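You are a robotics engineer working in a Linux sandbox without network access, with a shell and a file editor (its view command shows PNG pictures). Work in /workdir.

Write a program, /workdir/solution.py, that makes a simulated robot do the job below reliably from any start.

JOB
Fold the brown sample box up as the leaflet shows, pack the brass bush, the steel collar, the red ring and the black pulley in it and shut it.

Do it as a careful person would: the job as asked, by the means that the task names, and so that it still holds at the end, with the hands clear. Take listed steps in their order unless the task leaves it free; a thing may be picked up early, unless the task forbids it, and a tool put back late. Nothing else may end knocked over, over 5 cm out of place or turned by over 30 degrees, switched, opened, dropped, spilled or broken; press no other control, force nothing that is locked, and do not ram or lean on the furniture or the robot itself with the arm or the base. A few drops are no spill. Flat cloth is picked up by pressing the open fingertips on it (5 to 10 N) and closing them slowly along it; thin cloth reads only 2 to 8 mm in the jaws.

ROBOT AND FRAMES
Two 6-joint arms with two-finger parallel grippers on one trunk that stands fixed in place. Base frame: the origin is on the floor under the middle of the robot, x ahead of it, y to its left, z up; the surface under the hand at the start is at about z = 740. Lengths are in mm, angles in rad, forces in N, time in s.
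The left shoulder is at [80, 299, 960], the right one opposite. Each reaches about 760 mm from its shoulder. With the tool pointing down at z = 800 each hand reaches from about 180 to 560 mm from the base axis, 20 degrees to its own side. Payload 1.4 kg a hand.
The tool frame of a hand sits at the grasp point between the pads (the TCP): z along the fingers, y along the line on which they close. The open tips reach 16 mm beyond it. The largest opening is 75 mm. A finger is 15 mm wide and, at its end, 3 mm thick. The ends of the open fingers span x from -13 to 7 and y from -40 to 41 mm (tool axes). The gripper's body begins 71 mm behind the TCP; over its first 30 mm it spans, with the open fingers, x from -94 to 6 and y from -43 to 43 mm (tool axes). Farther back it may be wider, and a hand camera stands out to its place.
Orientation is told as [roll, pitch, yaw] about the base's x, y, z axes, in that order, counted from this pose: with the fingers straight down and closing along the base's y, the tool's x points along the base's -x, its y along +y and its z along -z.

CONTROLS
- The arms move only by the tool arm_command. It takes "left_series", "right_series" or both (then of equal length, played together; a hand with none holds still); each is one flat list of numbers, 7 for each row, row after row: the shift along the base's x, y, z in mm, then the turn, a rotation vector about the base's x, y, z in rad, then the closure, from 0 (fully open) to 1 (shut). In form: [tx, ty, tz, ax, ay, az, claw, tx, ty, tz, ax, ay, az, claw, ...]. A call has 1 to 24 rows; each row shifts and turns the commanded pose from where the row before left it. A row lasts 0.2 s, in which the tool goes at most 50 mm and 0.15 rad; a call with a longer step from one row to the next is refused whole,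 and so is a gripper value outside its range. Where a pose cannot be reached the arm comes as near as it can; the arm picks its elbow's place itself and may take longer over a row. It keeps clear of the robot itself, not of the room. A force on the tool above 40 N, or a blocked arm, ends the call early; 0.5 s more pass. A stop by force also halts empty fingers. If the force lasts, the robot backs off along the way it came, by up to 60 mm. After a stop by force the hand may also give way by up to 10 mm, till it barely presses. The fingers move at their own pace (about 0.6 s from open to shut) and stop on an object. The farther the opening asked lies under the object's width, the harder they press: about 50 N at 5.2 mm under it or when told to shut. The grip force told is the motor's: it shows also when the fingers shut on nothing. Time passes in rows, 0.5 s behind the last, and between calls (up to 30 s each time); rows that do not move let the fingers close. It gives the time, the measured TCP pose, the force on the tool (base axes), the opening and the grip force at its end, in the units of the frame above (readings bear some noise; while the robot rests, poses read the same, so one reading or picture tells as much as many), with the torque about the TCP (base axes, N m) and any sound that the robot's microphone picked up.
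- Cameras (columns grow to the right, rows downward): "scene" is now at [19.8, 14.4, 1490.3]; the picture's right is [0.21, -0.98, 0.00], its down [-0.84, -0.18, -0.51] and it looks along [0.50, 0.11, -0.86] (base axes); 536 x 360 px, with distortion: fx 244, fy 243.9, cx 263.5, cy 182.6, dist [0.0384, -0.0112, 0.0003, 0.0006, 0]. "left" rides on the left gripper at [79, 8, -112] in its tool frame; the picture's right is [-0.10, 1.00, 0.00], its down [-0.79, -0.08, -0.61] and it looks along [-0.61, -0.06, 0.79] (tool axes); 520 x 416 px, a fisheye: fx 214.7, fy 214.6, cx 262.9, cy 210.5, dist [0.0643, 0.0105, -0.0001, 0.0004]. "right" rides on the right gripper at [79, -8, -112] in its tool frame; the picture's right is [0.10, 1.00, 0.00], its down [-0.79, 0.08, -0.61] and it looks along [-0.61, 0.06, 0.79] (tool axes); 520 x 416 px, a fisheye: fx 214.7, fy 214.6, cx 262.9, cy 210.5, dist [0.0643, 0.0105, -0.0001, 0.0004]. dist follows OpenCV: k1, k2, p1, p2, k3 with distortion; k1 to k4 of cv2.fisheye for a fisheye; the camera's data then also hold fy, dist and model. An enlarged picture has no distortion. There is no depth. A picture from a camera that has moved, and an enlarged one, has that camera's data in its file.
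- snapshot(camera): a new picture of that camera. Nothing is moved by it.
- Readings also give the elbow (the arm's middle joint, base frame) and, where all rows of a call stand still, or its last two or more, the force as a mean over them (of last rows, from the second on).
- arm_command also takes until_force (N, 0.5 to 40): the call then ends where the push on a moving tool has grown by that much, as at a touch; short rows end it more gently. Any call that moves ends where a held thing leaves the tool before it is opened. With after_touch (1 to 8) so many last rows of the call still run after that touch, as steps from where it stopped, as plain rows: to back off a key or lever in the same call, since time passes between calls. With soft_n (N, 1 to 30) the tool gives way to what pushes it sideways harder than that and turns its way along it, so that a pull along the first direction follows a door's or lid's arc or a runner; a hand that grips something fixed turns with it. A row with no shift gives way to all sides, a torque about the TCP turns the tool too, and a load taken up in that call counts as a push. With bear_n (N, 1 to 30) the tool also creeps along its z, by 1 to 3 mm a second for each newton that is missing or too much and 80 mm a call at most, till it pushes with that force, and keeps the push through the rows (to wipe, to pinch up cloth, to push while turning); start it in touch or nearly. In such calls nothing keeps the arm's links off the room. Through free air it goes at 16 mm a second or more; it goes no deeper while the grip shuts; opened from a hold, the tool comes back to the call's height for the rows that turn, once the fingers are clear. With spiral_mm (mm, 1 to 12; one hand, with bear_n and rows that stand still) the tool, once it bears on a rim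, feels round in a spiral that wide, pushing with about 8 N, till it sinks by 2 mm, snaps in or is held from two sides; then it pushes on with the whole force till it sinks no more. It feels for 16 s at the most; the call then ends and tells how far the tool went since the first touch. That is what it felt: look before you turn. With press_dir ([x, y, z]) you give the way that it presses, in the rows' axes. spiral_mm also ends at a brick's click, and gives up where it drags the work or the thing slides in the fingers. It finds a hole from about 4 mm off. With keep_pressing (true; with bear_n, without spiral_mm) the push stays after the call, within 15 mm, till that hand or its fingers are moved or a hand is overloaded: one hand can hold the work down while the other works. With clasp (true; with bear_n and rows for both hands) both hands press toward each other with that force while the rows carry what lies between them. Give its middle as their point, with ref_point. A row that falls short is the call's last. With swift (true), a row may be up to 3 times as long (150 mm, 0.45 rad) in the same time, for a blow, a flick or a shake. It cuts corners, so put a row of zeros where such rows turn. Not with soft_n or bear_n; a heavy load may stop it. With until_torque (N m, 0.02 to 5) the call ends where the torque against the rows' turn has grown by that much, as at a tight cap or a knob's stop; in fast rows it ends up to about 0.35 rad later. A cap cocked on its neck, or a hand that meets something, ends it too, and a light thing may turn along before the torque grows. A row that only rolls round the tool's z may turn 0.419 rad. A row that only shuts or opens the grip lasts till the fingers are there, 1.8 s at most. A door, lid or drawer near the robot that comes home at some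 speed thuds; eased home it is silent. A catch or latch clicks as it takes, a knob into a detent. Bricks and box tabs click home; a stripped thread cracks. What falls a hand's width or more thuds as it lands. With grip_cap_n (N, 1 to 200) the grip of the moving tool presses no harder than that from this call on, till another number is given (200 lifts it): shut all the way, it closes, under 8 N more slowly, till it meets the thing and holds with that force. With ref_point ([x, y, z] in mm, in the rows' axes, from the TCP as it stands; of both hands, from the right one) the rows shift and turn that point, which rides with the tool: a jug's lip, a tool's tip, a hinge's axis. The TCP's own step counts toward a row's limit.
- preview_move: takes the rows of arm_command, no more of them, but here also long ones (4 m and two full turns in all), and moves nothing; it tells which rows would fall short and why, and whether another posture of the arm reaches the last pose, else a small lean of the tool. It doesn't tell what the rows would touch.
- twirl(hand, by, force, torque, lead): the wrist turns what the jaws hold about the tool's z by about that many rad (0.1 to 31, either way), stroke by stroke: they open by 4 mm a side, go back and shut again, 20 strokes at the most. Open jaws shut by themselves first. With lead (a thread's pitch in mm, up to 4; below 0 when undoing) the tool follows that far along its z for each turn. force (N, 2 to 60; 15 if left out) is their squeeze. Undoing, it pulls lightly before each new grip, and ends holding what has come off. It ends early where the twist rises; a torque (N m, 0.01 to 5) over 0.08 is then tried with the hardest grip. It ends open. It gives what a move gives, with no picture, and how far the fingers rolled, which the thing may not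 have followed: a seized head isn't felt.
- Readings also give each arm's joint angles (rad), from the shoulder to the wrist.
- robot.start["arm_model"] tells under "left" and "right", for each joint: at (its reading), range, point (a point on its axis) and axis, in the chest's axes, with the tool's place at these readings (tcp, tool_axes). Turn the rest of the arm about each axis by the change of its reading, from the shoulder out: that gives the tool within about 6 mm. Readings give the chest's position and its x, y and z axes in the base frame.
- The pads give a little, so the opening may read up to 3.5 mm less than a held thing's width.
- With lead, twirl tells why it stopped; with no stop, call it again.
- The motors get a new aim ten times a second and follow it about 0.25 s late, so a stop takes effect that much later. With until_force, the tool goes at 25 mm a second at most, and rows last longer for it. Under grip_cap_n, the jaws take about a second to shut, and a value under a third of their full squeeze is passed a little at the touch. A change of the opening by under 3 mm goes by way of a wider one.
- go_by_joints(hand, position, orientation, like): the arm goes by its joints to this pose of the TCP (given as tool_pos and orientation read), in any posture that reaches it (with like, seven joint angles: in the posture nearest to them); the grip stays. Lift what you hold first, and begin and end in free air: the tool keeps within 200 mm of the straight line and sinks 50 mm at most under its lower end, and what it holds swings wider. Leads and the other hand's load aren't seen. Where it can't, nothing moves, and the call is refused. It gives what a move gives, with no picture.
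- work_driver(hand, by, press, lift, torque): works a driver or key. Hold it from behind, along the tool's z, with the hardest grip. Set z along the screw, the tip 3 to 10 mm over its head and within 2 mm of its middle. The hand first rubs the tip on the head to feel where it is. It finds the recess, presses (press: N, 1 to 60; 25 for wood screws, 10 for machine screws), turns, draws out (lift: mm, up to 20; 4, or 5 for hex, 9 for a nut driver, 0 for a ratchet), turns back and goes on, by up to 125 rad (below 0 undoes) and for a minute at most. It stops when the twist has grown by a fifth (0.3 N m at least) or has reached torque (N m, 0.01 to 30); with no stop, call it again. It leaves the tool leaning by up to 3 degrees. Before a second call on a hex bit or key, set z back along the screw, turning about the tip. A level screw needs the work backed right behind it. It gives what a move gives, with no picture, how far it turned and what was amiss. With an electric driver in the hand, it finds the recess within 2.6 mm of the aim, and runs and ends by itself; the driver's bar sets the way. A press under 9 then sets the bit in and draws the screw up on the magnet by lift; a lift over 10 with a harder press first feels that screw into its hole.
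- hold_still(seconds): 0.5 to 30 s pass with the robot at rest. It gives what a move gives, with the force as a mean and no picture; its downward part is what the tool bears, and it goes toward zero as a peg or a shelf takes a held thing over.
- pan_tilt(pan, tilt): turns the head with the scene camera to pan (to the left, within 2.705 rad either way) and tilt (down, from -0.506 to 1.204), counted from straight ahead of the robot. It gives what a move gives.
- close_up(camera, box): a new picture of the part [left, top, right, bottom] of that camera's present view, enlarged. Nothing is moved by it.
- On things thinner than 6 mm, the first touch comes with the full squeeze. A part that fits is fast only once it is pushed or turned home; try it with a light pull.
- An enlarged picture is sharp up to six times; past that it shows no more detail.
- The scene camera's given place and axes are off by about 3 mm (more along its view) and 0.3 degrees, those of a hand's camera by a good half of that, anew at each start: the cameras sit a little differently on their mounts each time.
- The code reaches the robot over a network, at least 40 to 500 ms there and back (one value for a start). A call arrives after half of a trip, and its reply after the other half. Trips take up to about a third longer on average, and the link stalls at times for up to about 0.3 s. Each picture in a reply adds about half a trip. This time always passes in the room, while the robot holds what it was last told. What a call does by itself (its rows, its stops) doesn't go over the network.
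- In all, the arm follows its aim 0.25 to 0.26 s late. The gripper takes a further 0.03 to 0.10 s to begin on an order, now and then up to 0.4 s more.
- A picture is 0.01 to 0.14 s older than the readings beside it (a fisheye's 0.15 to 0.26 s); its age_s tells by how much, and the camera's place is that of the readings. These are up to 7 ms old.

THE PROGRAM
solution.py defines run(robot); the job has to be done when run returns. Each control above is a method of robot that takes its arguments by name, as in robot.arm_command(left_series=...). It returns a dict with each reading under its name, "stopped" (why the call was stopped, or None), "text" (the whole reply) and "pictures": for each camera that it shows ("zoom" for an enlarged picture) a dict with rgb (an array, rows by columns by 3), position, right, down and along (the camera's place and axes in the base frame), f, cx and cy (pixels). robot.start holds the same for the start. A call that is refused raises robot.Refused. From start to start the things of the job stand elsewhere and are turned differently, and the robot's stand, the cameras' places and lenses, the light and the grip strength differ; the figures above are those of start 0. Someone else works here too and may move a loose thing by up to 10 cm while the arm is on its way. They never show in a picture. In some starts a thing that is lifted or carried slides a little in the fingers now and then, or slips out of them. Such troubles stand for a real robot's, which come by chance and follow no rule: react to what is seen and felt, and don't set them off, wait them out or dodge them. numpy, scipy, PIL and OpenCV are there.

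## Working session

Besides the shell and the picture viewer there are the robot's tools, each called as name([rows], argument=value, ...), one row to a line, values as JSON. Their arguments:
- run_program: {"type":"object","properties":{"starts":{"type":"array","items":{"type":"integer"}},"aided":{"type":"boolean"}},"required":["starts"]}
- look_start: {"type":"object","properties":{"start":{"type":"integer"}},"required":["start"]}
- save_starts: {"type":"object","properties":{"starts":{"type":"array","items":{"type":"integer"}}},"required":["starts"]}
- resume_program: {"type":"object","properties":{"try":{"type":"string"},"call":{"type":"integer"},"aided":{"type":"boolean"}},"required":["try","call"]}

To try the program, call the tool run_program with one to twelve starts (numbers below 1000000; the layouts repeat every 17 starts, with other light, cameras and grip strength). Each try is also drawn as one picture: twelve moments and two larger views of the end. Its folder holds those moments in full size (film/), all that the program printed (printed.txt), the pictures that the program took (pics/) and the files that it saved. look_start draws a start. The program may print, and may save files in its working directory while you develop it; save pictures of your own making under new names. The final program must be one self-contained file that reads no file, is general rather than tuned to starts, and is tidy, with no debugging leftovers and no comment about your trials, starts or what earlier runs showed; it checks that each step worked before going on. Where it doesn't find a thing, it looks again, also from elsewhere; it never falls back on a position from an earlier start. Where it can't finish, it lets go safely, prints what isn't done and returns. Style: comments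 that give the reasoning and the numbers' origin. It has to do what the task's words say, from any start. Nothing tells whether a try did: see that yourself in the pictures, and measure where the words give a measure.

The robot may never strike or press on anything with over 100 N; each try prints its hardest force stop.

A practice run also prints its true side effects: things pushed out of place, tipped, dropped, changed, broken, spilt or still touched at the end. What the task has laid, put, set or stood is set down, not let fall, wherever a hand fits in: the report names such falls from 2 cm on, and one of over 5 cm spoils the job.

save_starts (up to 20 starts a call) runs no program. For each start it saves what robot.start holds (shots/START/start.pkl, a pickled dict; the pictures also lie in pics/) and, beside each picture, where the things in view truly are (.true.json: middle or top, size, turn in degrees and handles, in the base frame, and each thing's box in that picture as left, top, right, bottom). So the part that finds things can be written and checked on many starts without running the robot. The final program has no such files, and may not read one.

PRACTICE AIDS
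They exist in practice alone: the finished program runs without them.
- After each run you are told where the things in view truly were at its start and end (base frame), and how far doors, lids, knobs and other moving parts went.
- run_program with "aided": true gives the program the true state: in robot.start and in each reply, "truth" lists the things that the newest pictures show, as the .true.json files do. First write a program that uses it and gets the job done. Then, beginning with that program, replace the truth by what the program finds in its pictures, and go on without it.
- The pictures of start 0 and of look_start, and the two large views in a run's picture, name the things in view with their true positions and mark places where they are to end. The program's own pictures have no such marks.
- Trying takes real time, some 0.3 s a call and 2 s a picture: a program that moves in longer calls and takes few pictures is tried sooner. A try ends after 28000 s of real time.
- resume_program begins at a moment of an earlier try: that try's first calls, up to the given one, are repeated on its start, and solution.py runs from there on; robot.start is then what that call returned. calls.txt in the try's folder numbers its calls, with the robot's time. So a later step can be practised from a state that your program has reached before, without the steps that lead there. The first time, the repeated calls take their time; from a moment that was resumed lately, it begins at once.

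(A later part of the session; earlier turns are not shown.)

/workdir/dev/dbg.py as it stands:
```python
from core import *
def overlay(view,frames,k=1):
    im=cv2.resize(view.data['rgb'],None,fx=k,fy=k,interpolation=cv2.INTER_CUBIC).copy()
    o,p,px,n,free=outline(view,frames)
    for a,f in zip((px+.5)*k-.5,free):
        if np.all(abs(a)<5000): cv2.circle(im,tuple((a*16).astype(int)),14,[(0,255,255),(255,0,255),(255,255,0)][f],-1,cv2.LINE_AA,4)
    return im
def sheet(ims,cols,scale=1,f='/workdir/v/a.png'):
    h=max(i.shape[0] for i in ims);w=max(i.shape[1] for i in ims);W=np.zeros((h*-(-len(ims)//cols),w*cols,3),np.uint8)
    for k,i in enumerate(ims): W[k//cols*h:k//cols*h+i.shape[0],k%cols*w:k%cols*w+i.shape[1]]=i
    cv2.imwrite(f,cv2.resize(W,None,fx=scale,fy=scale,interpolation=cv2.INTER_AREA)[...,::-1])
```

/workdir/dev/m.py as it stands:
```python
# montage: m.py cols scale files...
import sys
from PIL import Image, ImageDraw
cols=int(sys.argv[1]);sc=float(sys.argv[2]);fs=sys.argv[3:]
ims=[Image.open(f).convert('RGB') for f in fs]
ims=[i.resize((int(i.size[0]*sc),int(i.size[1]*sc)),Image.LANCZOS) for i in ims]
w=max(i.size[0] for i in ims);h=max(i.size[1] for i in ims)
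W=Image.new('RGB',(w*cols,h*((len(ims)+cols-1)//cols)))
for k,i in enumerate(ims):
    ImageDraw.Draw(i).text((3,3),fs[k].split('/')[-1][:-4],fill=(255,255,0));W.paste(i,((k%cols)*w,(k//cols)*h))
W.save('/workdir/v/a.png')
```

```bash
cd /workdir; cat dev/steps.py | head -330
```

```text
from rig import *

# ---------------------------------------------------------------- folding

KEPT, MOST = 0.56, 77.0   # a crease keeps this share of a fold held for some seconds, and at most this angle
CREASE_MOMENT = 250.0     # N mm that a long crease resists with


def polar(r, degrees):
    return r * np.array([np.cos(rad(degrees)), np.sin(rad(degrees))])


class Crease:
    """The upright plane across a crease whose parent lies on the bench, and a gripper that closes within it.

    Points are (outward, up) from the crease. The gripper's tilt is in degrees, body inward positive. The hand
    camera is on the side `camera` along the crease, and the body may be pitched that way to gain reach.
    """

    def __init__(self, rig, name, camera, along=0, pitch=0):
        panel, (R, t) = PANELS[name], rig.box.frames()['floor']
        self.out, self.axis, self.width = R @ panel.out, R @ panel.axis, panel.width
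        x = self.axis * np.sign(self.axis @ camera)
        self.origin = R @ panel.at + t + along * x
        self.upright = turn(np.cross(Z, x), rad(pitch)) @ np.c_[x, np.cross(-Z, x), -Z]
        self.outer = np.sign(self.upright[:, 1] @ self.out)
        self.corner = 6 * min(1, pitch / 5)

    def point(self, outward, up):
        return self.origin + outward * self.out + up * Z

    def way(self, outward, up):
        return outward * self.out + up * Z

    def tool(self, tilt):
        return turn(self.axis, rad(tilt)) @ self.upright

    def tip(self, outward):
        """The lowest corner of a fingertip that is so far outward of the gripper's middle."""
        return np.array([self.corner, self.outer * outward, 16])


class Folder:
    def __init__(self, rig):
        self.rig, self.box = rig, rig.box
        self.held_down, self.slid_off = False, None

    def find_box(self):
        rig, box = self.rig, self.box
        views = [box.view(rig.reply['pictures']['scene'], 'scene')]
        box.search(views[0], (410, 0), 240, rad(np.arange(0, 360, 8)))
        box.fit(views[0], (6, 4, 3, 2))
        for hand in HANDS:
            views.append(box.view(rig.reply['pictures'][hand], hand, rig.joints(hand)))
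            box.fit(views[-1])
        lid_right = np.cos(box.pose[2]) < 0
        self.lead, self.rear = HANDS if lid_right else HANDS[::-1]
        self.far, self.near = '-+' if lid_right else '+-'
        grid = np.mgrid[150:500:2, -800:801:8, :1].transpose(1, 2, 3, 0)[:, :, 0] + TABLE * Z
        bench = np.array([np.nan_to_num(view.sample(view.tint, view.project(grid))) < -0.18 for view in views])
        self.edge = grid[np.argmax(bench[0][:, 50:151].mean(1) > 0.25), 0, 0]
        self.ends = grid[0, bench.any(0)[85:].mean(0) > 0.5, 1][[0, -1]]
        self.station = np.array([max(self.edge + 88, 388.), 132 if lid_right else -132, np.pi if lid_right else 0])

    @staticmethod
    def own(hand):
        return Y if hand == 'left' else -Y

    def on_box(self, u, v, z, pose=None):
        pose = self.box.pose if pose is None else pose
        return np.array([*pose[:2], TABLE]) + turn(Z, pose[2]) @ [u, v, z]

    def park(self, *hands):
        self.rig.move({h: self.rig.route(h, 290 * X + 320 * self.own(h) + 900 * Z, DOWN, clear=130) for h in hands})

    def gap(self, middle=False):
        """Shift and turn from the box's place to the station, or to the middle between the hands."""
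        gap = (np.r_[max(self.edge + 88, 388), 0, self.station[2]] if middle else self.station) - self.box.pose
        return np.r_[gap[:2], (gap[2] + np.pi) % (2 * np.pi) - np.pi]

    def drag(self):
        rig, box = self.rig, self.box
        u = np.clip((390 - box.pose[0]) / np.cos(box.pose[2]), -55, 55) * (box.angles['side' + self.near] < 15)
        # The hand cameras point at the robot and would meet its body from fingertips nearer than x = 295.
        spots = {h: next(((u, v) for v in row if self.on_box(u, v, 0)[0] > 295), (u, row[-1])) for h, row in (
            (self.lead, (-140, -105) if box.angles['front'] < 15 else (25,)), (self.rear, (230, 200, 170)))}
        # Inside the box the gripper has to stand nearly upright to clear the walls.
        tools = {h: leaning(0, 10 if spots[h][1] == 25 else 25, 90 * self.own(h)[1]) for h in HANDS}

        def aims(z, pose=None, force=None):
            return {h: rig.aim(h, self.on_box(*spots[h], z, pose), tools[h], force=force and force(h)) for h in HANDS}

        for _ in range(3):
            before = box.pose.copy()
            rig.move({h: rig.route(h, self.on_box(*spots[h], 30), tools[h], opening=0) for h in HANDS})
            for h in (self.lead, self.rear):
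                rig.learn_lag(h)
                rig.look(h)
            if np.hypot(*(box.pose - before)[:2]) < 20:
                break
        rig.move({h: [a] for h, a in aims(12).items()}, step=12)
        rig.move({h: [a] for h, a in aims(3, force=lambda h: -6 * Z).items()}, step=4)
        for _ in range(3):
            start, gap = box.pose.copy(), self.gap()
            if np.hypot(*gap[:2]) < 7 and abs(gap[2]) < 0.03:
                break
            before = sum(rig.where(h)[0] for h in HANDS), rig.where('left')[0] - rig.where('right')[0]
            way = [aims(3, start + gap * k, lambda h: 3.3 * unit(self.on_box(*spots[h], 0, self.station)
                                                                 - self.on_box(*spots[h], 0)) - 6 * Z)
                   for k in np.linspace(0, 1, 5)]
            rig.move({h: [a[h] for a in way] for h in HANDS}, step=15)
            line = rig.where('left')[0] - rig.where('right')[0]
            spin = np.arctan2(np.cross(before[1], line)[2], before[1] @ line)
            middle = sum(rig.where(h)[0] for h in HANDS) / 2
            centre = middle + turn(Z, spin) @ (self.on_box(0, 0, 0) - before[0] / 2)
            box.forget(np.arange(3), [*centre[:2], start[2] + spin], [6, 6, 0.03])
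            rig.look(self.lead)
            # A fingertip may have slid on the card.
            spots = {h: ((rig.where(h)[0] - self.on_box(0, 0, 0)) @ turn(Z, box.pose[2]))[:2] for h in HANDS}
        rig.move({h: [aims(3, force=lambda h: -3 * Z)[h], aims(50)[h]] for h in HANDS}, step=15)
        box.loosen(15, 0.03)

    def across(self, hand, name, poses, along=0):
        """The way of standing over a crease that reaches all (outward, up, tilt) with the least pitch."""
        lengthwise = name[-1] in '+-'
        # At the front the fingers' broad backs have to clear the ears, which takes some pitch.
        pitches = (0, 10, 20, 30, 38)[2 * (name == 'inner'):]
        # The box wanders by a centimetre or so under the hand, and may be brought back to the station.
        for shifts, spare in (([-12 * X, 12 * X, self.gap() * [1, 1, 0]], 0.06), ([-4 * X, 4 * X], 0.06),
                              ([0 * X], 0.04), ([0 * X], 0.01)):
            for pitch in pitches:
                how = dict(camera=self.own(hand) if lengthwise else -X, along=along, pitch=pitch)
                c = Crease(self.rig, name, **how)
                if self.rig.reaches(hand, ((c.point(r, z) + shift, c.tool(tilt))
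                                           for r, z, tilt in poses for shift in shifts), spare):
                    return how
        raise Trouble(f'the {hand} hand does not reach the {name}')

    def bend(self, name):
        angles = self.box.angles
        return angles[name] + (angles['top'] if name == 'inner' else 0)

    @staticmethod
    def span(name):
        """From the crease to the free edge; the inner wall is taken between its tabs."""
        return 47 if name == 'inner' else PANELS[name].width

    def expect(self, name, angle, spread=10):
        if name == 'inner':
            # Of the two creases beside the narrow top strip, the inner one takes nearly all of a fold.
            self.box.set_angle('top', angle / 8, 3)
            angle *= 7 / 8
        self.box.set_angle(name, angle, spread)
        self.box.loosen(5, 0.03)

    def roll(self, hand, name, along=0, tilts=(16, 48), goal=44):
        """Fold a panel up with one hand: one fingertip holds the parent down, the other pad squeezes the
        panel's edge, and the hand rocks over the first tip. Each stroke starts from what the last one left."""
        rig, rest, width = self.rig, max(0, self.bend(name)), self.span(name)
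        # Seen from above, a few degrees look like a dozen; a pad that has slid off the edge tells better.
        flat = rest < (16 if self.slid_off == name else 4)
        if flat:
            # The pad has only the card's 3 mm to bite on: it takes a hard squeeze, and a short stroke.
            inside, strokes, tilt, press, squeeze = min(66 - width, 22), 1, tilts[0], 23, 15 - 2 * (name == 'inner')
        else:
            inside, strokes, tilt, press, squeeze = 5 + 6 * (name == 'inner'), 3, tilts[1], 13, 12
        opening = inside + width + 9
        hover = polar(width, rest)[1] + 22
        how = self.across(hand, name, [(20, max(hover, 60), -3), (20, 0, -3), (-5, 10, tilt)], along)
        c = Crease(rig, name, **how)
        rig.travel(hand, c.point(-inside, hover), c.tool(-3), c.tip(-opening / 2), opening)
        rig.look(hand)
        if abs(self.bend(name) - rest) > 6 or flat and self.bend(name) > 6 and self.slid_off != name:
            return
        c, self.slid_off = Crease(rig, name, **how), None
        # Pitched and tilted too far, the hand would stand on its camera.
        tilt = min(tilt, 66 - 0.8 * how['pitch'])

        def on_tip(a, w, press=0, moment=0, up=1.5, opening=None):
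            return rig.aim(hand, c.point(-inside, up), c.tool(a), c.tip(-w / 2), -press * Z, moment * c.axis, opening)

        def squeezed(a):
            """Opening and fold at a tilt, with the edge sticking to the pad."""
            meets = np.arcsin(min(1, (inside * np.sin(rad(a)) + polar(width, rest)[1] + 3) / width))
            return inside * np.cos(rad(a)) + width * np.cos(meets), a + deg(meets)

        rig.settle(hand, c.point(-inside, 10), c.tool(-3), c.tip(-opening / 2))
        rig.move({hand: [on_tip(-3, opening, 4, -100)]}, step=3)
        for _ in range(strokes):
            span = squeezed(-3)[0]
            rig.move({hand: [on_tip(-3, opening, 8, -100)]}, step=20)
            # A moment brings the outer tip down on the bench too; it is eased till that tip slides to the edge.
            for moment in (-650, -300, 0, 250) if flat else (-100,):
                rig.move({hand: [on_tip(-3, span, min(press, 20), moment)]}, step=20)
                rig.grip(hand, span - 8 if flat else 0, grip_cap_n=10)
                rig.report(hand, name, 'shut')
                if rig.width(hand) < span + 2:
                    break
            if rig.width(hand) < 15:
                rest = max(rest, goal + 5)
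                break
            way = [on_tip(-3, span, press, max(moment, -200) * flat, opening=0)] * (1 + 2 * flat)
            way += [on_tip(a, squeezed(a)[0], press, CREASE_MOMENT) for a in np.linspace(0, tilt, 5)[1:]]
            try:
                rig.move({hand: way}, step=15, spin=0.05 if flat else 0.1, grip_cap_n=squeeze)
                rig.wait(1.5 if flat else 2)
            except Trouble:
                break
            rig.report(hand, name, 'held')
            if rig.width(hand) < 1.5 and not flat:
                self.slid_off, rest = name, min(rest, 6) if rest < 20 else rest
            else:
                rest = max(rest, KEPT * squeezed(tilt * (0.5 if rig.width(hand) < 15 and flat else 1))[1] - 3)
            rig.move({hand: [on_tip(tilt, rig.width(hand), 8, CREASE_MOMENT / 2),
                             on_tip(0.8 * tilt, opening, 8, opening=opening)]}, step=25)
            if rest > goal or self.slid_off:
                break
        rig.grip(hand, opening)
        rig.move({hand: [on_tip(0.3 * tilt, opening, up=12), on_tip(0, opening, up=60)]}, step=25)
        self.expect(name, rest, 4 if self.slid_off else 10)
        rig.look(hand)

    def take_hold(self, hand, name, how, tilt):
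        """Straddle a raised panel and shut on it, which brings it into line with the fingers.
        Returns how far from the crease the fingertips hold it; None if a close look finds it too low."""
        rig, width = self.rig, self.span(name)

        def plan():
            level, out = polar(width, 90 + tilt - self.bend(name))
            r = max(level - 19, 12, (out + 8) * np.tan(rad(-tilt)))
            return level, r, r * out / level - 12, out + 6

        def pose(r, out):
            c = Crease(rig, name, **how)
            return c.point(*(polar(r, 90 + tilt) + polar(out, tilt))), c.tool(tilt), c.tip(0)

        level, r, inner, outer = plan()
        opening = outer - inner + 4
        rig.travel(hand, *pose(level + 20, outer - opening / 2), opening)
        rig.look(hand)
        level, r, inner, outer = plan()
        if level - r < 9:
            return None
        middle = outer - opening / 2
        rig.settle(hand, *pose(level + 5, middle), tries=1)
        rig.move({hand: [rig.aim(hand, *pose(r, middle))]}, step=8)
        # The edge rises as the panel comes into line and takes the pad along: shut by steps, and rise with it.
        rise = 0.6 * (width - level)
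        rig.push(hand, [rig.aim(hand, *pose(r + rise * k ** 2, middle * (1 - k)), opening=opening * (1 - k) + 4 * k)
                        for k in np.linspace(0, 1, 7)[1:]], step=8)
        rig.report(hand, name, 'caught')
        # Fingers that feel 5 N take that for a hold and squeeze no harder: they have to ease off first.
        if rig.reply[hand + '_grip_force'] > 4.5:
            rig.push(hand, [(*rig.sent[hand], rig.width(hand) + 5)])
        rig.push(hand, [(*rig.sent[hand], 0)])
        rig.report(hand, name, 'pinched')
        if not 1 < rig.width(hand) < 9:
            raise Trouble(f'the {name} is not flat between the fingers')
        return r + rise

    def overfold(self, hand, name, along=0, top=139):
        rig = self.rig
        # The wrist bends only so far away from the robot. Where it runs out, the box is drawn nearer meanwhile.
        for nearer in (0, 15, 30, 45):
            try:
                how = self.across(hand, name, [(25, 60, 0), (nearer - 15, 15, top - 90)], along)
                break
            except Trouble:
                if nearer == 45 or name[-1] != self.near:
                    raise
        r = self.take_hold(hand, name, how, 0)
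        if r is None:
            return
        # Held by a panel, the box goes where the hand goes: back to the station, if it has wandered.
        start, gap = self.box.pose.copy(), self.gap()
        for share in (1, 0.5, 0):
            self.box.forget(np.arange(3), start + share * gap, [4, 4, 0.02])
            c = Crease(rig, name, **how)
            if rig.reaches(hand, [(c.point(*polar(r, top)) + nearer * c.out, c.tool(top - 90), c.tip(0))], 0.02):
                break

        def at(angle, load, r=r):
            point = c.point(*polar(r, angle)) + nearer * (angle - 90) / (top - 90) * c.out
            return rig.aim(hand, point, c.tool(angle - 90), c.tip(0), -4 * load * Z, CREASE_MOMENT * load * c.axis)

        rig.push(hand, [at(90, 0)], step=6, spin=0.04)
        rig.push(hand, [at(a, 1) for a in np.linspace(90, top, 4)], step=15, spin=0.1)
        rig.wait(3)
        rig.report(hand, name, 'over')
        rig.move({hand: [at(110, 0.6), at(90, 0.3)]}, step=20)
        rig.grip(hand, 40)
        rig.move({hand: [at(90, 0, 70)]}, step=20)
        self.expect(name, MOST)
        rig.look(hand)

    def raise_front(self):
        rig, hand = self.rig, self.lead
        how = self.over_front()
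        for _ in range(8):
            if self.bend('inner') < 17:
                self.roll(hand, 'inner', 0, (36, 40), 20)
            elif r := self.take_hold(hand, 'inner', how, -45):
                break
        else:
            raise Trouble('the inner wall does not come up')
        c = Crease(rig, 'front', **how)

        def at(front, top, inner, force=0, heading=0, r=r):
            place = polar(48.5, front) + polar(6, front + top) + polar(r, front + top + inner)
            return rig.aim(hand, c.point(*place), c.tool(front + top + inner - 90), c.tip(0),
                           c.way(*polar(force, heading)), -55 * (force > 0) * c.axis)

        rig.move({hand: [at(f, 14, 31 - f / 8, 5, f + 90) for f in np.linspace(8, 66, 6)]}, step=15)
        rig.report(hand, 'front', 'up r%.0f' % r)
        rig.wait(2)
        rig.move({hand: [at(f, 6, 22) for f in (50, 36)]}, step=12)
        rig.grip(hand, 22)
        self.believe(front=(34, 6), top=(4, 3), inner=(16, 6))

    def over_front(self):
        return self.across(self.lead, 'inner', [(45, 25, -45), (-60, 75, 35), (-35, 47, 45)])

    def fold_top(self):
        """Of the two creases beside the narrow top strip, the one that yields first takes all of a fold. So the
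        fingers slide down over the strip, which leaves only the outer one free, and bend that."""
        rig, hand, how = self.rig, self.lead, self.over_front()
        c = Crease(rig, 'front', **how)

        def pose(front, heading, r=0):
            return c.point(*(polar(48.5, front) + polar(r, heading))), c.tool(heading - 90), c.tip(0)
```

```bash
cd /workdir; cat dev/steps.py | tail -n +331
```

```text
        if np.linalg.norm(rig.where(hand)[0] - c.origin) > 120:
            front = self.box.angles['front']
            rig.travel(hand, *pose(front, front + self.bend('inner'), 70), 22, 110)
        rig.look(hand)
        c, front = Crease(rig, 'front', **how), self.box.angles['front']
        heading = front + self.bend('inner')
        rig.settle(hand, *pose(front, heading, 20), tries=1)
        rig.settle(hand, *pose(front, heading, -2))
        rig.report(hand, 'front', 'deep %s' % ((rig.where(hand, c.tip(0))[0] - pose(front, heading)[0]) @ np.c_[c.out, Z]))
        rig.grip(hand, 0, grip_cap_n=22)
        rig.report(hand, 'front', 'pinched')
        if not 1 < rig.width(hand) < 9:
            raise Trouble('the inner wall is not between the fingers')
        # The hand leans in while it lays the front wall back, and learns on the way how hard that wall resists.
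        resists = 4
        for front, heading in ((32, 80), (30, 97), (26, 112), (18, 114), (12, 114), (12, 114)):
            point, R, at = pose(front, heading)
            force = c.way(*polar(-3, front) + polar(resists, front - 90))
            rig.push(hand, [rig.aim(hand, point, R, at, force, 280 * c.axis)] * 2, step=8, spin=0.1)
            tip = rig.where(hand, at)[0] - c.origin
            reached = deg(np.arctan2(tip[2], tip @ c.out))
            rig.report(hand, 'front', 'top %.0f %.0f %.1f' % (front, reached, resists))
            resists += 1 + np.clip(0.15 * (reached - front), -2, 1.5)
        rig.wait(3)
        rig.report(hand, 'front', 'top held')
        rig.push(hand, [rig.aim(hand, *pose(26, 95, 4))], step=12)
        rig.grip(hand, 35)
        rig.move({hand: [rig.aim(hand, *pose(26, 95, 85))]}, step=20, grip_cap_n=200)
        self.believe(front=(26, 10), top=(48, 12), inner=(15, 3))
        rig.look(hand)

    def believe(self, **angles):
        for name, (angle, spread) in angles.items():
            self.box.set_angle(name, angle, spread)
        self.box.loosen(5, 0.03)

    def roll_in(self):
        """Roll the inner wall in over the front ears. One fingertip leads it; the other keeps the front upright."""
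        rig, hand = self.rig, self.lead
        how = self.across(hand, 'front', [(75, 70, -30), (10, 55, -30), (-3, 5, 0)])
        wide = polar(62, -30)

        def on_wall(front, bend):
            heading = front + bend
            return polar(48.5, front) + polar(6, heading - 15) + polar(32, heading) + polar(1.5, heading - 90)

        def span(inner, outer, inward, down):
            line = np.subtract(outer, inner)
            opening, tilt = np.hypot(*line), deg(np.arctan2(line[1], line[0]))
            return rig.aim(hand, c.point(*inner), c.tool(tilt), c.tip(-opening / 2), c.way(-inward, -down),
                           inward * line[1] * (opening < 50) * c.axis, opening)

        def lead(*way):
            """Through (inner tip, outer tip, inward force, downward force); tells where the two tips are then."""
            rig.push(hand, [span(*p) for p in way], step=6, spin=0.08)
            tips = [(rig.where(hand, c.tip(s * rig.width(hand) / 2))[0] - c.origin) @ np.c_[c.out, Z] for s in (-1, 1)]
            rig.report(hand, 'front', '%s %s %s' % (np.round(np.r_[way[-1]]), tips[0].round(), tips[1].round()))
            return tips

        c = Crease(rig, 'front', **how)
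        rig.travel(hand, c.point(*on_wall(self.box.angles['front'] - 12, self.bend('inner'))), c.tool(-30), c.tip(-31), 62, 130)
        rig.look(hand)
        c, front = Crease(rig, 'front', **how), self.box.angles['front']
        lead(*[(on_wall(f, bend), on_wall(f, bend) + wide, *polar(1 + (f - front) / 15, f + bend - 75))
               for f, bend in np.linspace((front, self.bend('inner') + 4), (74, 96), 5)])
        # The sides lean out, so the ears' corners stand some 6 mm too high. Pressing on them rights the sides.
        lead(((-29, 52), (-29, 52) + wide, 1.5, 6))
        lead(((-29, 48), (-29, 48) + wide, 0.5, 12))
        lead(*[((-30, 48), outer, 1 + k, 9 - k) for k, outer in enumerate(((16, 23), (9, 26), (2, 29)))])
        # That has dragged the ears far in, where they prop the wall up. Each time it is eased they spring back.
        inward = 4
        for load in (10, 12, 13, 14, 16, 18, 20):
            if load in (12, 14, 18):
                # The wall's spring may have slid the box from under the holding hand.
                self.believe(front=(82, 6), top=(86, 4), inner=(22, 6), **{'side' + k: (88, 3) for k in '+-'},
                             **{'front ear' + k: (95, 10) for k in '+-'})
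                self.box.follow(rig.picture(hand))
                c = Crease(rig, 'front', **how)
            for lift in (0, 3, 6):
                inner, outer = lead(((-28, 57 + lift), (2, 35 + lift), inward, 0.5))
                inward = np.clip(inward + 0.35 * (outer[0] - 1.5), 2, 8)
                if inner[1] > 55.5:
                    break
            if lead(((-30, 46), (2, 28), inward - 1, load))[0][1] < 39:
                break
        else:
            raise Trouble('the inner wall does not go down over the ears')
        arc = [(-5, 49.5) + polar(31, 180 + dip) + polar(1.5, 90 + dip) for dip in (30, 42, 55)]
        lead(*[(tip, (3, min(26, tip[1])), 1.5, 4) for tip in arc])
        for _ in range(4):
            load = 4
            for _ in range(4):
                above = lead(((-24, 12), (4, 12), 0, load))[0][1] - 13
                load += np.clip(0.4 * above, -4, 3)
                if abs(above) < 3.5:
                    break
            if self.seat_tabs(c):
                break
        else:
            raise Trouble('the tabs do not click into their slots')
        rig.push(hand, [rig.aim(hand, c.point(-3, 90), c.tool(0))], step=20)
        for name in ('front', 'side+', 'side-', 'front ear+', 'front ear-'):
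            self.box.set_angle(name, 89.5, 1)
        self.believe(top=(80, 1), inner=(100, 1))
        rig.look(hand)

    def seat_tabs(self, c):
        """Squeeze the foot of the double wall shut, then slide the pads down it under a lighter squeeze."""
        rig, hand, clicks = self.rig, self.lead, self.rig.clicks
        rig.push(hand, [rig.aim(hand, c.point(-3, 12), c.tool(0), opening=0)], step=5)
        rig.push(hand, [(*rig.sent[hand], 0)])
        rig.report(hand, 'front', 'low %s' % ((rig.where(hand)[0] - c.origin) @ np.c_[c.out, Z]).round())
        place = rig.where(hand)[0]
        for force in (8, 20, 26, 30, 33):
            if rig.clicks > clicks or rig.width(hand) > 11:
                break
            rig.push(hand, [rig.aim(hand, place, c.tool(0), force=-force * Z)], step=8, grip_cap_n=20)
            rig.wait(1)
            rig.report(hand, 'front', 'drag %d %.1f' % (force, (rig.where(hand)[0] - c.origin)[2]))
        rig.push(hand, [rig.aim(hand, rig.where(hand)[0], c.tool(0), force=-2 * Z)], step=15)
        rig.push(hand, [rig.aim(hand, c.point(-8, 14), c.tool(0), opening=28)], step=3, grip_cap_n=200)
        return rig.clicks > clicks

    def hold_down(self, v=240, force=16):
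        rig, hand = self.rig, self.rear
        if self.held_down:
            return
        R = leaning(0, 25, 90 * self.own(hand)[1])
        rig.travel(hand, self.on_box(0, v, 30), R, opening=0)
        rig.look(hand)
        spot = self.on_box(0, v, 3)
        rig.move({hand: [rig.aim(hand, spot + 9 * Z, R)]}, step=12)
        rig.move({hand: [rig.aim(hand, spot, R, force=-4 * Z)]}, step=4)
        rig.move({hand: [rig.aim(hand, spot, R, force=-force * Z)]}, step=12)
        self.held_down = True

    def let_go(self, hand):
        self.held_down = False
        point, R = self.rig.where(hand)
        self.rig.move({hand: [self.rig.aim(hand, point, R, force=-3 * Z), self.rig.aim(hand, point + 40 * Z, R)]},
                      step=20)

    def fold_ear(self, hand, name, top=138):
        """Pinch an ear from above and turn it about its crease. A push would only lean the side wall over."""
        rig, ear, side = self.rig, PANELS[name], PANELS[name].parent
        sign = np.sign(ear.at[0])

        def grasp(angle, lean=90, up=0):
            """Fingertips 18 mm down the ear and 35 mm from its crease; the camera swings by the robot's side."""
            R, t = self.box.frames(**{name: angle, side: lean})[name]
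            x = unit(R @ ear.out * [1, 1, 0]) * (1 if name[-1] == self.far else -1)
            point = R @ [sign * 119.5, ear.at[1] + 35 * ear.out[1], 0] + t + up * Z
            return point, turn(Z, rad(10 * twist * (angle < 10))) @ np.c_[x, np.cross(-Z, x), -Z]

        twist = np.sign((self.box.frames()[name][0] @ ear.axis)[2])
        start, lean = self.box.angles[name], self.box.angles[side]
        rig.travel(hand, *grasp(start, lean, 45), opening=40, clear=80)
        rig.look(hand)
        start, lean = self.box.angles[name], self.box.angles[side]
        rig.settle(hand, *grasp(start, lean, 26), tries=1)
        rig.move({hand: [rig.aim(hand, *grasp(start, lean))]}, step=10)
        rig.move({hand: [rig.aim(hand, *grasp(max(start, 10)), opening=0)]}, step=4)
        rig.grip(hand, 0)
        rig.report(hand, name, 'pinched')
        if rig.width(hand) < 1:
            raise Trouble(f'the {name} is not between the fingers')
        rig.move({hand: [rig.aim(hand, *grasp(a)) for a in np.linspace(max(start, 10), top, 10)]}, step=12)
        rig.report(hand, name, 'turned')
        rig.wait(2.5)
        rig.report(hand, name, 'held')
        rig.move({hand: [rig.aim(hand, *grasp(a)) for a in np.linspace(top, 80, 4)]}, step=15)
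        rig.grip(hand, 30)
        rig.move({hand: [rig.aim(hand, *grasp(80, 85, 50))]}, step=15)
        self.box.set_angle(name, MOST, 6)
        self.box.set_angle(side, lean, 4)
        self.box.loosen(4, 0.03)
        rig.look(hand)

    def over_floor(self, swung):
        """The lead hand's tool over the floor: at 0 it closes along the back crease with its camera to the front,
        at 1 it has swung round a quarter turn and leans out of the lid's way."""
        front = deg(self.box.pose[2]) - 90
        side = self.own(self.lead)[1]
        return (turn(Y, rad(-12 * swung)) @ leaning(front - 180 + side * 90 * swung, 15 + 25 * swung, front))

    def hold_ears(self):
        """The back ears spring out over the back wall and would wedge it. The lead hand's open fingers draw both
        in, and their tips then stand on the floor, which holds the box down as well."""
        rig, hand = self.rig, self.lead
        rig.travel(hand, self.on_box(0, 108, 70), self.over_floor(0), opening=75, clear=80)
        rig.look(hand)
        R = self.over_floor(0)
        rig.settle(hand, self.on_box(0, 110, 50), R, tries=1)
        rig.settle(hand, self.on_box(0, 110, 13 + 33 * np.tan(rad(self.box.angles['back']))), R, tries=1)
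        rig.settle(hand, self.on_box(0, 52, 13), R)
        rig.report(hand, 'lid', 'drawn')
        spot = self.on_box(0, 52, 3)
        rig.move({hand: [rig.aim(hand, spot, R, force=-4 * Z)]}, step=4)
        rig.move({hand: [rig.aim(hand, spot, R, force=-12 * Z)]}, step=10)

    def lift_lid(self):
        rig, hand = self.rig, self.rear
        how = self.across(hand, 'flap', [(0, 25, 0), (-60, 140, 25)])
        r = self.take_hold(hand, 'flap', how, 0)
        c = Crease(rig, 'back', **how)

        def at(back, lid, flap, outward=0, up=0, r=r):
            place = polar(48.5, back) + polar(143, back + lid) + polar(r, back + lid + flap)
            return rig.aim(hand, c.point(*place), c.tool(back + lid + flap - 90), c.tip(0), c.way(outward, up))

        rig.push(hand, [at(0, 0, 90, 2, -6)], step=8)
        self.hold_ears()
        for b, l, f in ((3, 3, 85), (12, 8, 78), (22, 10, 74), (33, 10, 72)):
            rig.move({hand: [at(b, l, f, *(polar(2, b + l) + polar(2, b + l + 90)))]}, step=12, spin=0.1)
            rig.report(hand, 'lid', 'lift %d' % b)
        rig.wait(2)
        rig.move({hand: [at(22, 6, 76), at(14, 3, 80)]}, step=15)
        rig.grip(hand, 40)
        rig.move({hand: [at(14, 3, 80, r=70)]}, step=20)
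        self.believe(back=(13, 5), lid=(4, 4), **{'back ear' + k: (112, 6) for k in '+-'})
        rig.look(hand)

    def on_lid(self, c, back, lid, r=128, off=0, force=0):
        """Aim for the rear hand's shut fingertips on the lid's outer face, r from its crease."""
        place = polar(48.5, back) + polar(r, back + lid) + polar(3 + off, back + lid - 90)
        # Under a low lid the fingers' sloping back carries its corner, so the tips stay that much below it.
        place += polar((143 - r) * np.tan(rad(max(0, 50 - back - lid))), back + lid - 90)
        return c.point(*place), c.tool(-50), TIP, c.way(*polar(force, back + lid + 80))

    def raise_back(self):
        rig, hand = self.rig, self.rear
        c, back, lid = Crease(rig, 'back', -X), self.box.angles['back'], self.box.angles['lid']
        if back + lid < 8:
            raise Trouble('the lid does not stay off the bench')
        corner = polar(48.5, back) + polar(143, back + lid)
        rig.travel(hand, c.point(*(corner + [30, -10])), c.tool(-50), opening=0, clear=corner[1] + 60)
        rig.move({hand: [rig.aim(hand, *self.on_lid(c, back, lid, off=3))]}, step=12)
        for b in np.linspace(back, 48, 4)[1:]:
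            rig.move({hand: [rig.aim(hand, *self.on_lid(c, b, lid + 6, force=2))]}, step=15)
            rig.report(hand, 'lid', 'up %.0f' % b)
        lead = self.lead
        spot = rig.where(lead)[0]
        rig.move({lead: [rig.aim(lead, spot, self.over_floor(0), force=-10 * Z, opening=0)]})
        rig.grip(lead, 0)
        rig.move({lead: [rig.aim(lead, spot, self.over_floor(k), force=-10 * Z) for k in np.linspace(0, 1, 7)]})
        rig.report(lead, 'lid', 'swung')
        for b in (60, 72, 84):
            rig.move({hand: [rig.aim(hand, *self.on_lid(c, b, lid + 8, force=2))]}, step=15)
            rig.report(hand, 'lid', 'up %.0f' % b)
        rig.wait(2)
        rig.move({hand: [rig.aim(hand, *self.on_lid(c, b, lid, off=off)) for b, off in ((75, 0), (60, 0), (45, 10), (42, 40))]},
                 step=25)
        self.believe(back=(40, 6), lid=(1, 2), **{'back ear' + k: (85, 3) for k in '+-'})
        self.park(hand)
        rig.look('scene')

    def centre_box(self):
        """The lead hand, still on the floor, slides the box to where both hands reach into it, and lets go."""
        rig, hand = self.rig, self.lead
        point, R = rig.where(hand)
        shift = self.gap(middle=True) * [1, 1, 0]
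        rig.move({hand: [rig.aim(hand, point + k * shift, R, force=2.5 * unit(shift) - 7 * Z) for k in (0, 0.5, 1)]}, step=15)
        self.box.forget(np.arange(2), self.box.pose[:2] + (rig.where(hand)[0] - point)[:2], [5, 5])
        self.box.loosen(0, 0.08)
        self.let_go(hand)
        self.park(hand)
        rig.look('scene')
```

```bash
cd /workdir; cat dev/shut.py; cat dev/lab.py
```

```text
from parts import *

# ---------------------------------------------------------------- shutting


class Job(Packer):
    def hold_front(self):
        """The lead hand takes the box by its double wall."""
        rig, hand = self.rig, self.lead
        c = Crease(rig, 'front', -X)
        rig.travel(hand, c.point(-3, 80), c.tool(0), opening=30, clear=90)
        rig.look(hand)
        c = Crease(rig, 'front', -X)
        rig.settle(hand, c.point(-3, 62), c.tool(0), tries=1)
        rig.move({hand: [rig.aim(hand, c.point(-3, 32), c.tool(0))]}, step=12)
        rig.grip(hand, 0)
        rig.report(hand, 'front', 'pinched')
        if not 5 < rig.width(hand) < 12:
            raise Trouble('the front wall is not between the fingers')
        gap = self.gap(middle=True)
        if np.hypot(*gap[:2]) > 28 or abs(gap[2]) > 0.13:
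            self.box.forget(np.arange(3), self.box.pose + gap, [8, 8, 0.06])
            c = Crease(rig, 'front', -X)
            rig.push(hand, [rig.aim(hand, c.point(-3, 32), c.tool(0), force=2 * unit(gap * [1, 1, 0]))] * 3, step=12, spin=0.06)
            rig.look(self.rear)
            c = Crease(rig, 'front', -X)
        rig.push(hand, [rig.aim(hand, c.point(-3, 32), c.tool(0), force=-5 * Z)], step=8)

    def in_lid(self, lid, u, s, depth):
        """A point that turns with the lid: u toward the robot, s from its crease, and so deep under it."""
        R, t = self.box.frames(back=90, lid=lid)['lid']
        return R @ [int(self.near + '1') * u, 125 + s, depth] + t

    def astride(self, lid, roll, opening, force=2, twist=0, u=29):
        """Aim for the rear hand with one fingertip on the lid. Rolled, it has the other down beside the near wing.
        Twisted by 90 degrees, it has its camera toward the robot."""
        across, along, inward = self.box.frames(back=90, lid=max(lid, 38))['lid'][0].T
        near = int(self.near + '1') * across
        z = np.cos(rad(roll)) * inward - np.sin(rad(roll)) * near
        R = np.c_[-along, np.cross(z, -along), z]
        side = np.sign(R[:, 1] @ near)
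        return self.rig.aim(self.rear, self.in_lid(lid, u, 112, -2), R @ turn(Z, rad(twist * side)),
                            np.array([0, -side * opening / 2, 16]), force * unit(inward - Z), opening=opening)

    def rear_tips(self):
        """The rear hand's inner and outer fingertip: toward the robot, above the lid's crease, and forward of it."""
        R, t = self.box.frames(back=90, lid=0)['lid']
        tips = [(self.rig.where(self.rear, TIP + s * self.rig.width(self.rear) / 2 * Y)[0] - t) @ R for s in (-1, 1)]
        return sorted(((tip - 125 * Y) * [int(self.near + '1'), 1, 1] for tip in tips), key=lambda tip: tip[0])

    def lid_reached(self):
        """The lid's angle as the fingertip on it tells."""
        _, up, forward = self.rear_tips()[0]
        return deg(np.arctan2(forward + 2, up))

    def lid_over(self):
        rig, lead, rear = self.rig, self.lead, self.rear
        c = Crease(rig, 'back', -X)
        rig.travel(rear, c.point(120, 215), c.tool(-25), opening=0, clear=215)
        self.believe(back=(self.box.angles['back'] - 3, 6))
        rig.look(rear)
        self.hold_front()
        c, back, lid = Crease(rig, 'back', -X, 29), self.box.angles['back'], self.box.angles['lid']
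        rig.move({rear: [rig.aim(rear, c.point(*(polar(215, back + lid) + [15, 25])), c.tool(-45)),
                         rig.aim(rear, *self.on_lid(c, back, lid, 175, 12)[:2]),
                         rig.aim(rear, *self.on_lid(c, back, lid, off=6))]}, step=25)
        rig.move({rear: [rig.aim(rear, *self.on_lid(c, b, lid + 9, r, force=2))
                         for b, r in np.linspace((back, 124), (90, 112), 5)]}, step=15)
        rig.report(rear, 'lid', 'upright')
        rig.move({rear: [self.astride(lid, 0, 0, twist=twist) for lid, twist in np.linspace((14, 80), (24, 0), 5)]}, step=12)
        rig.report(rear, 'lid', 'twisted')
        rig.move({rear: [self.astride(25, *way) for way in ((0, 25), (0, 50), (0, 75), (10, 75), (20, 75))]}, step=8)
        self.believe(back=(90, 1), lid=(25, 4), **{'back ear' + k: (90, 1) for k in '+-'})
        rig.report(rear, 'lid', 'open')
        self.box.follow(rig.picture(rear))
        rig.move({rear: [self.astride(26, *way) for way in ((22, 69), (23, 62), (24, 55))]}, step=8)
        rig.report(rear, 'lid', 'astride')
        f = Crease(rig, 'front', -X)
        way = [(1.5, 32, 0, 9), (1.5, 34, -8, 20), (1.5, 38, -28, 26), (1.5, 40, -50, 26)]
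        rig.push(lead, [rig.aim(lead, f.point(*p[:2]), f.tool(p[2]), f.tip(p[3] / 2), -f.out, opening=p[3]) for p in way],
                 step=8, spin=0.1)
        rig.move({rear: [self.astride(32, 24, 55)]}, step=8)
        rig.report(rear, 'lid', 'stop')

    def tuck_wings(self, half):
        """Each hand holds one wing `half` mm from the lid's middle while the lid comes down; tells whether they went in."""
        rig, lead, rear = self.rig, self.lead, self.rear
        f = Crease(rig, 'front', -X)
        R, edge = f.tool(-50), np.array([6, 0, 14.])
        rig.move({lead: [rig.aim(lead, f.point(25, 62), R, opening=26), rig.aim(lead, f.point(35, 105), R, opening=0)]}, step=15)
        self.believe(lid=(36, 4), **{'wing' + self.near: (108, 10)})
        rig.move({lead: [rig.aim(lead, self.in_lid(36, -115, s, depth), R, edge) for s, depth in ((140, 90), (110, 35), (110, 35))]})
        rig.learn_lag(lead)
        rig.look(lead)
        lid = self.box.angles['lid']
        rig.settle(lead, self.in_lid(lid, -108, 88, 22), R, edge, tries=1)
        rig.settle(lead, self.in_lid(lid, -half, 88, 22), R, edge, within=3)
        # The near wing's spring shoves the soft arm aside, so that is sent farther till its fingertip is there.
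        u = 29
        for _ in range(3):
            out = self.rear_tips()[1][0] - half
            rig.report(rear, 'lid', 'far wing %.1f' % out)
            if out < 1.5:
                break
            u -= min(1.3 * out, 8)
            rig.move({rear: [self.astride(32, 24, 55, u=u)] * 2}, step=4)
        rig.move({lead: [rig.aim(lead, self.in_lid(a, -half, 88, 22), R, edge) for a in (46, 58)],
                  rear: [self.astride(a, 24, 55, u=u) for a in (46, 58)]}, step=6)
        rig.report(rear, 'lid', 'wings in %.0f' % self.lid_reached())
        lid = self.lid_reached()
        rig.move({lead: [rig.aim(lead, self.in_lid(58, -112, s, depth), R, edge) for s, depth in ((88, 22), (180, 15))]
                  + [rig.aim(lead, f.point(25, 100), R)] * 3,
                  rear: [self.astride(min(58, lid), *way) for way in ((21, 67), (15, 75))]}, step=20)
        self.believe(lid=(lid - 3, 5), **{'wing' + k: (89, 2) for k in '+-'})
        rig.learn_lag(lead)
        rig.look(lead)
        # A wing that stands on its side wall stops the lid at about 42 degrees.
        if self.box.angles['lid'] > 49:
            return True
        rig.move({rear: [self.astride(*way) for way in ((30, 15, 75), (26, 22, 69), (26, 23, 62), (26, 24, 55), (32, 24, 55))]},
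                 step=8)
        return False

    def tuck_flap(self, over):
        """The lead hand bends the flap in to `over` degrees while the lid comes down; tells whether it went in."""
        rig, lead, rear = self.rig, self.lead, self.rear
        R, lid = Crease(rig, 'front', -X).tool(-55), self.box.angles['lid']
        ahead = lid - 58

        def on_flap(lid, flap, r, force=0):
            A, t = self.box.frames(back=90, lid=lid, flap=flap)['flap']
            return A @ [-8 * int(self.near + '1'), 268 + r, -3] + t, R, TIP, force * A[:, 2]

        rig.settle(lead, *on_flap(lid, 62, 28)[:2], tries=1)
        rig.move({lead: [rig.aim(lead, *on_flap(lid, flap, 27, force)) for flap, force in ((85, 1), (over, 3))]}, step=5)
        rig.report(lead, 'lid', 'pushed %s' % ((rig.where(lead)[0] - on_flap(lid, over, 27)[0]) @ turn(Z, self.box.pose[2])))
        for a, flap, r in ((68, over, 26), (73, over - 2, 24), (79, over - 7, 20)):
            rig.move({lead: [rig.aim(lead, *on_flap(a, flap, r, 3))], rear: [self.astride(a - ahead, 15, 75, 3)]}, step=4)
            rig.report(lead, 'lid', 'down %s' % ((rig.where(lead)[0] - on_flap(a, flap, r)[0]) @ turn(Z, self.box.pose[2])))
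        rig.move({lead: [rig.aim(lead, on_flap(79, 101, 20)[0] - k * R[:, 2], R) for k in (10, 70, 70, 70)]}, step=15)
        self.believe(lid=(79, 4), flap=(92, 5))
        rig.look(lead)
        rig.move({rear: [self.astride(a, 15, 75, force) for a, force in ((84, 3), (90, 4))]}, step=5)
        # A flap that stands on the front wall stops the lid at about 73 degrees.
        if self.lid_reached() > 80:
            rig.move({rear: [self.astride(90, 15, 75, 9)]}, step=5)
            rig.wait(2)
        rig.report(rear, 'lid', 'pressed %.0f' % self.lid_reached())
        if self.lid_reached() > 83:
            return True
        rig.move({rear: [self.astride(a, 15, 75) for a in (73, 65, 58)],
                  lead: [rig.aim(lead, Crease(rig, 'front', -X).point(25, 100), R)]}, step=8)
        self.believe(lid=(58, 5), flap=(78, 6))
        rig.look(lead)
        return False

    def regain_lid(self):
        """Put the hands back to where tuck_wings leaves them, at a lid whose wings are in already."""
        rig, f = self.rig, Crease(self.rig, 'front', -X)
        rig.travel(self.lead, f.point(25, 100), f.tool(-50), opening=0, clear=120)
        self.believe(lid=(self.box.angles['lid'], 10))
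        rig.look(self.lead)
        lid = self.box.angles['lid']
        p, R, _ = self.astride(lid, 15, 75, 0)
        rig.travel(self.rear, p - 35 * R[:, 2], R, 0 * Z, 75, clear=190)
        rig.move({self.rear: [self.astride(lid, 15, 75)]}, step=6)

    def bring(self, crease=None):
        """Have the box at the station, where the hands reach all of its creases. One that is to be pressed on
        has to lie over the bench, and so far out that the gripper clears the trunk."""
        pressed = crease is not None and crease[-1] == self.near and self.bend(crease) < 38
        self.station[0] = max(self.edge + (115 if crease else 88), 388)
        for _ in range(4):
            gap = self.gap()
            astray = np.hypot(*gap[:2]) > self.slack or abs(gap[2]) > self.slack / 240 or (
                pressed and Crease(self.rig, crease, Y).origin[0] < max(self.edge + 13, 286))
            self.slack = 24
            if astray and self.held_down:
                self.let_go(self.rear)
            if not self.cleared or np.hypot(*gap[:2]) > 50:
                self.clear_bench()
                self.cleared = True
            if not astray:
                return
            self.drag()
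            self.park(*HANDS)
            self.rig.look('scene')
        raise Trouble('the box does not come to where the hands can work on it')

    def stand_up(self, hand, name, along=0):
        for _ in range(8):
            if self.bend(name) > 72:
                return
            self.bring(name)
            (self.roll if self.bend(name) < 38 else self.overfold)(hand, name, along)
        raise Trouble(f'the {name} does not stay up')

    def sides(self):
        for k in (self.near, self.far):
            self.stand_up(self.lead, 'side' + k, 25)

    def ears(self):
        for name in (ear + k for ear in ('back ear', 'front ear') for k in (self.far, self.near)):
            for _ in range(3):
                if self.box.angles[name] > 70:
                    break
                self.bring()
                self.hold_down()
                self.fold_ear(self.lead, name)
            else:
                raise Trouble(f'the {name} does not stay in')

    def front(self):
        self.hold_down()
        if self.box.angles['front'] < 15:
            self.raise_front()
        if self.bend('inner') < 38:
            self.fold_top()
        self.roll_in()
        self.let_go(self.rear)
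        self.park(*HANDS)

    def wings(self):
        for name, along in (('wing' + self.near, 0), ('wing' + self.far, 0), ('flap', 30)):
            self.stand_up(self.rear, name, along)

    def back(self):
        if self.box.angles['back'] + self.box.angles['lid'] < 8:
            self.lift_lid()
        else:
            self.hold_ears()
        self.raise_back()
        self.centre_box()

    def fill(self):
        self.pack()
        self.park(self.rear)
        view = self.peer_in()
        missing = [name for name in PARTS if not self.spot_part(view, name, self.places[name], (25, 25))]
        self.park(self.lead)
        if missing:
            self.survey(missing)
            if not all(map(self.packed, PARTS)):
                raise Trouble('not in the box: ' + ', '.join(missing))

    def shut(self):
        if self.box.angles['lid'] < 49:
            self.lid_over()
            if not any(self.tuck_wings(half) for half in (84, 80, 76)):
                raise Trouble('the wings do not go in')
        else:
            self.regain_lid()
        if not any(self.tuck_flap(over) for over in (117, 127, 137)):
            raise Trouble('the flap does not go in')
        self.let_go(self.rear)
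        self.believe(lid=(90, 5), flap=(89, 2))
        self.rig.look(self.lead)
        if self.box.angles['lid'] < 80:
            raise Trouble('the lid does not stay shut')
        self.park(*HANDS)

    def back_off(self, guesses=()):
        """After a mishap: let go of everything, draw the hands straight back, and see how things stand.
        The guesses are states that the creases may have sprung to."""
        rig = self.rig
        self.held_down, self.slack = False, 10
        with suppress(Trouble):
            self.recover()
        for hand in HANDS:
            point, R = rig.where(hand)
            if point[2] < TABLE + 160:
                with suppress(Trouble):
                    rig.push(hand, [rig.aim(hand, point, R)], step=10)
                with suppress(Trouble):
                    rig.push(hand, [(*rig.sent[hand], min(75, rig.width(hand) + 20))], grip_cap_n=200)
                    p, R = rig.sent[hand]
                    rig.push(hand, [(p - 55 * R[:, 2], R, None)], step=12)
        for hand in HANDS:
            with suppress(Trouble):
                self.park(hand)
        self.box.loosen(15, 0.08)
        self.box.choose([rig.picture(camera) for camera in ('scene', *HANDS)], [{}, *guesses])

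    def do(self, first=0):
        if not first:
            self.find_box()
            self.cleared, self.slack = False, 24
        rolls = [dict(front=f, top=t, inner=i) for f, t, i in ((30, 5, 16), (45, 55, 25), (60, 60, 70), (88, 78, 102))]
        lids = [dict(back=b, lid=l, flap=f) for b, l, f in ((0, 0, 77), (28, 0, 77), (47, 22, 77), (88, 60, 80), (90, 90, 89))]
        steps = ((self.sides, []), (self.ears, []), (self.front, rolls), (self.wings, []), (self.back, lids[:2]),
                 (self.fill, []), (self.shut, lids[1:]))
        for step, guesses in steps[first:]:
            for attempt in range(3):
                self.rig.say('== ' + step.__name__)
                try:
                    step()
                    break
                except Trouble as trouble:
                    self.rig.say('TROUBLE ' + where_from(trouble))
                    if attempt == 2:
                        raise
                    self.back_off(guesses)


def where_from(t):
    import traceback
    return str(t) + ' @ ' + ' '.join(f'{f.name}:{f.lineno}' for f in traceback.extract_tb(t.__traceback__)[1:])
"""Development wrapper: log, truth, overlays, resume."""
import pickle, glob, os, time, traceback
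import rig as _rig
from rig import *
from dbg import overlay
np.set_printoptions(precision=1,suppress=True,linewidth=200)
LOG=open('log.txt','w')
def log(*a): print(*a,file=LOG,flush=True)
SHORT={'right side':'side+','left side':'side-','right front ear':'front ear+','left front ear':'front ear-','right back ear':'back ear+','left back ear':'back ear-','front wall':'front','wall top':'top','inner wall':'inner','back wall':'back','lid':'lid','lid flap':'flap','right lid wing':'wing+','left lid wing':'wing-'}
AB={n:''.join(w[0] for w in n.split())+(n[-1] if n[-1] in '+-' else n[1]) for n in HINGES}
START=int(os.getcwd().split('start')[-1]) if 'start' in os.getcwd() else -1
CUR=[None];_follow=Tracker.follow
def follow(box,view):
    r=_follow(box,view);s=CUR[0]
    if s: cv2.imwrite(f'ov{s.n:03d}.png',overlay(view,box.frames())[...,::-1]);log('  look',view.camera,'%.2f %d d%d'%box.share,s.state())
    return r
Tracker.follow=follow
class Lab(Rig):
    def __init__(s,robot):
        s.clicks=0;s.truth={};s.n=0;s.rec=[];s.np=0;s.resumed=False
        if robot.start['t']>0.5:
            r=robot.start;best=(1e9,)
            for f in sorted(glob.glob(f'/workdir/runs/*start{START}/state.pkl'))[-40:]:
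                fh=open(f,'rb')
                while True:
                    try: key,blob=pickle.load(fh)
                    except Exception: break
                    d=abs(r['t']-key[0])*.05+sum(np.linalg.norm(np.array(r[h+'_tool_pos'])-k) for h,k in zip(HANDS,key[1:]))
                    if d<=best[0]+1e-9: best=(d,blob,f)
            s.__dict__.update(pickle.loads(best[1]));s.robot=robot;s.reply={**s.reply,**r};s.resumed=True;s.box.__dict__.setdefault('casts',{c:np.array([v,0]) for c,v in s.box.__dict__.get('grey',{}).items()});log('resumed',round(best[0],2),best[2],'call',s.n)
        else: Rig.__init__(s,robot)
        s.note(robot.start)
    def note(s,r):
        for t in r.get('truth',[]): s.truth[t['name']]=t
        now={t['name']:t for t in r.get('truth',[])}
        if now: s.fresh=set(now)
        if 'brown sample box lid' in now and 'brown sample box' in now and 'brown sample box back wall' not in now:
            d=np.array(now['brown sample box lid']['pivot'])-now['brown sample box']['centre'];n='brown sample box back wall'
            s.truth[n]={'now':deg(np.arctan2(d[2]-125*np.sin(rad(now['brown sample box']['tilt'])),np.hypot(*d[:2])-76.5))};s.fresh.add(n)
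    def save(s):
        s.job={k:v for k,v in s.jobref.__dict__.items() if k not in('rig','box')};d={k:v for k,v in s.__dict__.items() if k not in('robot','reply','jobref')};d['reply']={k:v for k,v in s.reply.items() if k not in('pictures','truth','text')}
        with open('state.pkl','ab') as f: pickle.dump(((s.reply['t'],*[np.array(s.reply[h+'_tool_pos']) for h in HANDS]),pickle.dumps(d)),f)
    def call(s,name,**k):
        s.save()
        r=Rig.call(s,name,**k);s.n+=1;s.note(r)
        if name in('arm_command','hold_still'):
            extra=[l for l in r['text'].split('\n') if l and not l.startswith(('t:','left_','right_','chest','head','left joints','right joints','stops so far'))]
            if extra: log('   >',s.n,' | '.join(extra)[:220])
        return r
    def ta(s): return {SHORT[n[17:]]:t['now'] for n,t in s.truth.items() if 'now' in t and n[17:] in SHORT}
    def tpose(s):
        b=s.truth['brown sample box'];return np.array([*b['centre'][:2],rad(b['yaw'])])
    def state(s):
        p=s.box.pose;ta=s.ta();A=s.box.angles;o=f"#{s.n} t{s.reply['t']:.0f} box {p[0]:.0f},{p[1]:.0f},{deg(p[2])%360:.0f}"
        if 'brown sample box' in s.truth:
            b=s.truth['brown sample box'];o+=f" (true {b['centre'][0]:.0f},{b['centre'][1]:.0f},{b['yaw']%360:.0f} z{b['centre'][2]-740:.0f} tilt{b['tilt']})"
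        return o+' '+' '.join(f"{AB[n]}={A[n]:.0f}"+(f"({ta[n]:.0f})" if n in ta else '') for n in HINGES if abs(A[n])>2 or abs(ta.get(n,0))>2)
    def picture(s,camera):
        view=Rig.picture(s,camera)
        pickle.dump((view.data,camera,view.q,s.box.x,s.box.P,s.box.casts,{**s.ta(),**{n:s.truth[n] for n in PARTS if n in s.fresh}}),open(f'view{s.n:03d}.pkl','wb'))
        cv2.imwrite(f'ov{s.n:03d}.png',view.data['rgb'][...,::-1]);CUR[0]=s;return view
    def report(s,h,name,tag):
        r=s.reply;ta={SHORT[n[17:]]:t['now'] for n,t in s.truth.items() if 'now' in t and n[17:] in SHORT and n in s.fresh};log('   ',s.n,tag,name,'w%.1f g%.0f'%(s.width(h),r[h+'_grip_force']),'F',np.array(r[h+'_force']),'M',np.array(r[h+'_moment'])*10,' '.join(f'{AB[n]}={a:.1f}' for n,a in ta.items() if abs(a)>2 and name in PANELS and (n==name or n in ancestry(name) or name in ancestry(n) or name=='front' and n[:4] in('side','fron') or name=="lid" and n[:4]!="fron" and n not in("top","inner"))))
    def say(s,t): log('  !!',s.n,t)
    def note_part(s,name,p,cam):
        t=s.truth.get(name)
        log('   ',s.n,'part',name,cam,p if p is None else p-TABLE*Z,'err',None if p is None or t is None else (p-t['centre'])[:2],'true z',t and (t['centre'][2]-740,t['tilt']))
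    def snap(s,camera,box=None):
        picture=(s.call('snapshot',camera=camera)['pictures'][camera] if box is None else s.call('close_up',camera=camera,box=box)['pictures']['zoom'])
        cv2.imwrite(f'ov{s.n:03d}.png',picture['rgb'][...,::-1])
def guarded(f):
    def run(robot):
        from shut import Job
        g=Lab(robot);job=Job(g)
        if g.resumed: job.__dict__.update(g.job);job.rig=g;job.box=g.box
        g.jobref=job
        try: f(g,job)
        except Exception: log(''.join(l+'\n' for l in traceback.format_exc().split('\n')[-14:] if '^^' not in l and '~~' not in l))
        g.save();log('END',g.state())
    return run
```

```bash
cd /workdir; python3 dev/m.py 2 1.3 runs/091_start130/ov848.png runs/091_start130/ov850.png runs/091_start130/ov854.png runs/091_start130/ov877.png
```

```text
(no output)
```

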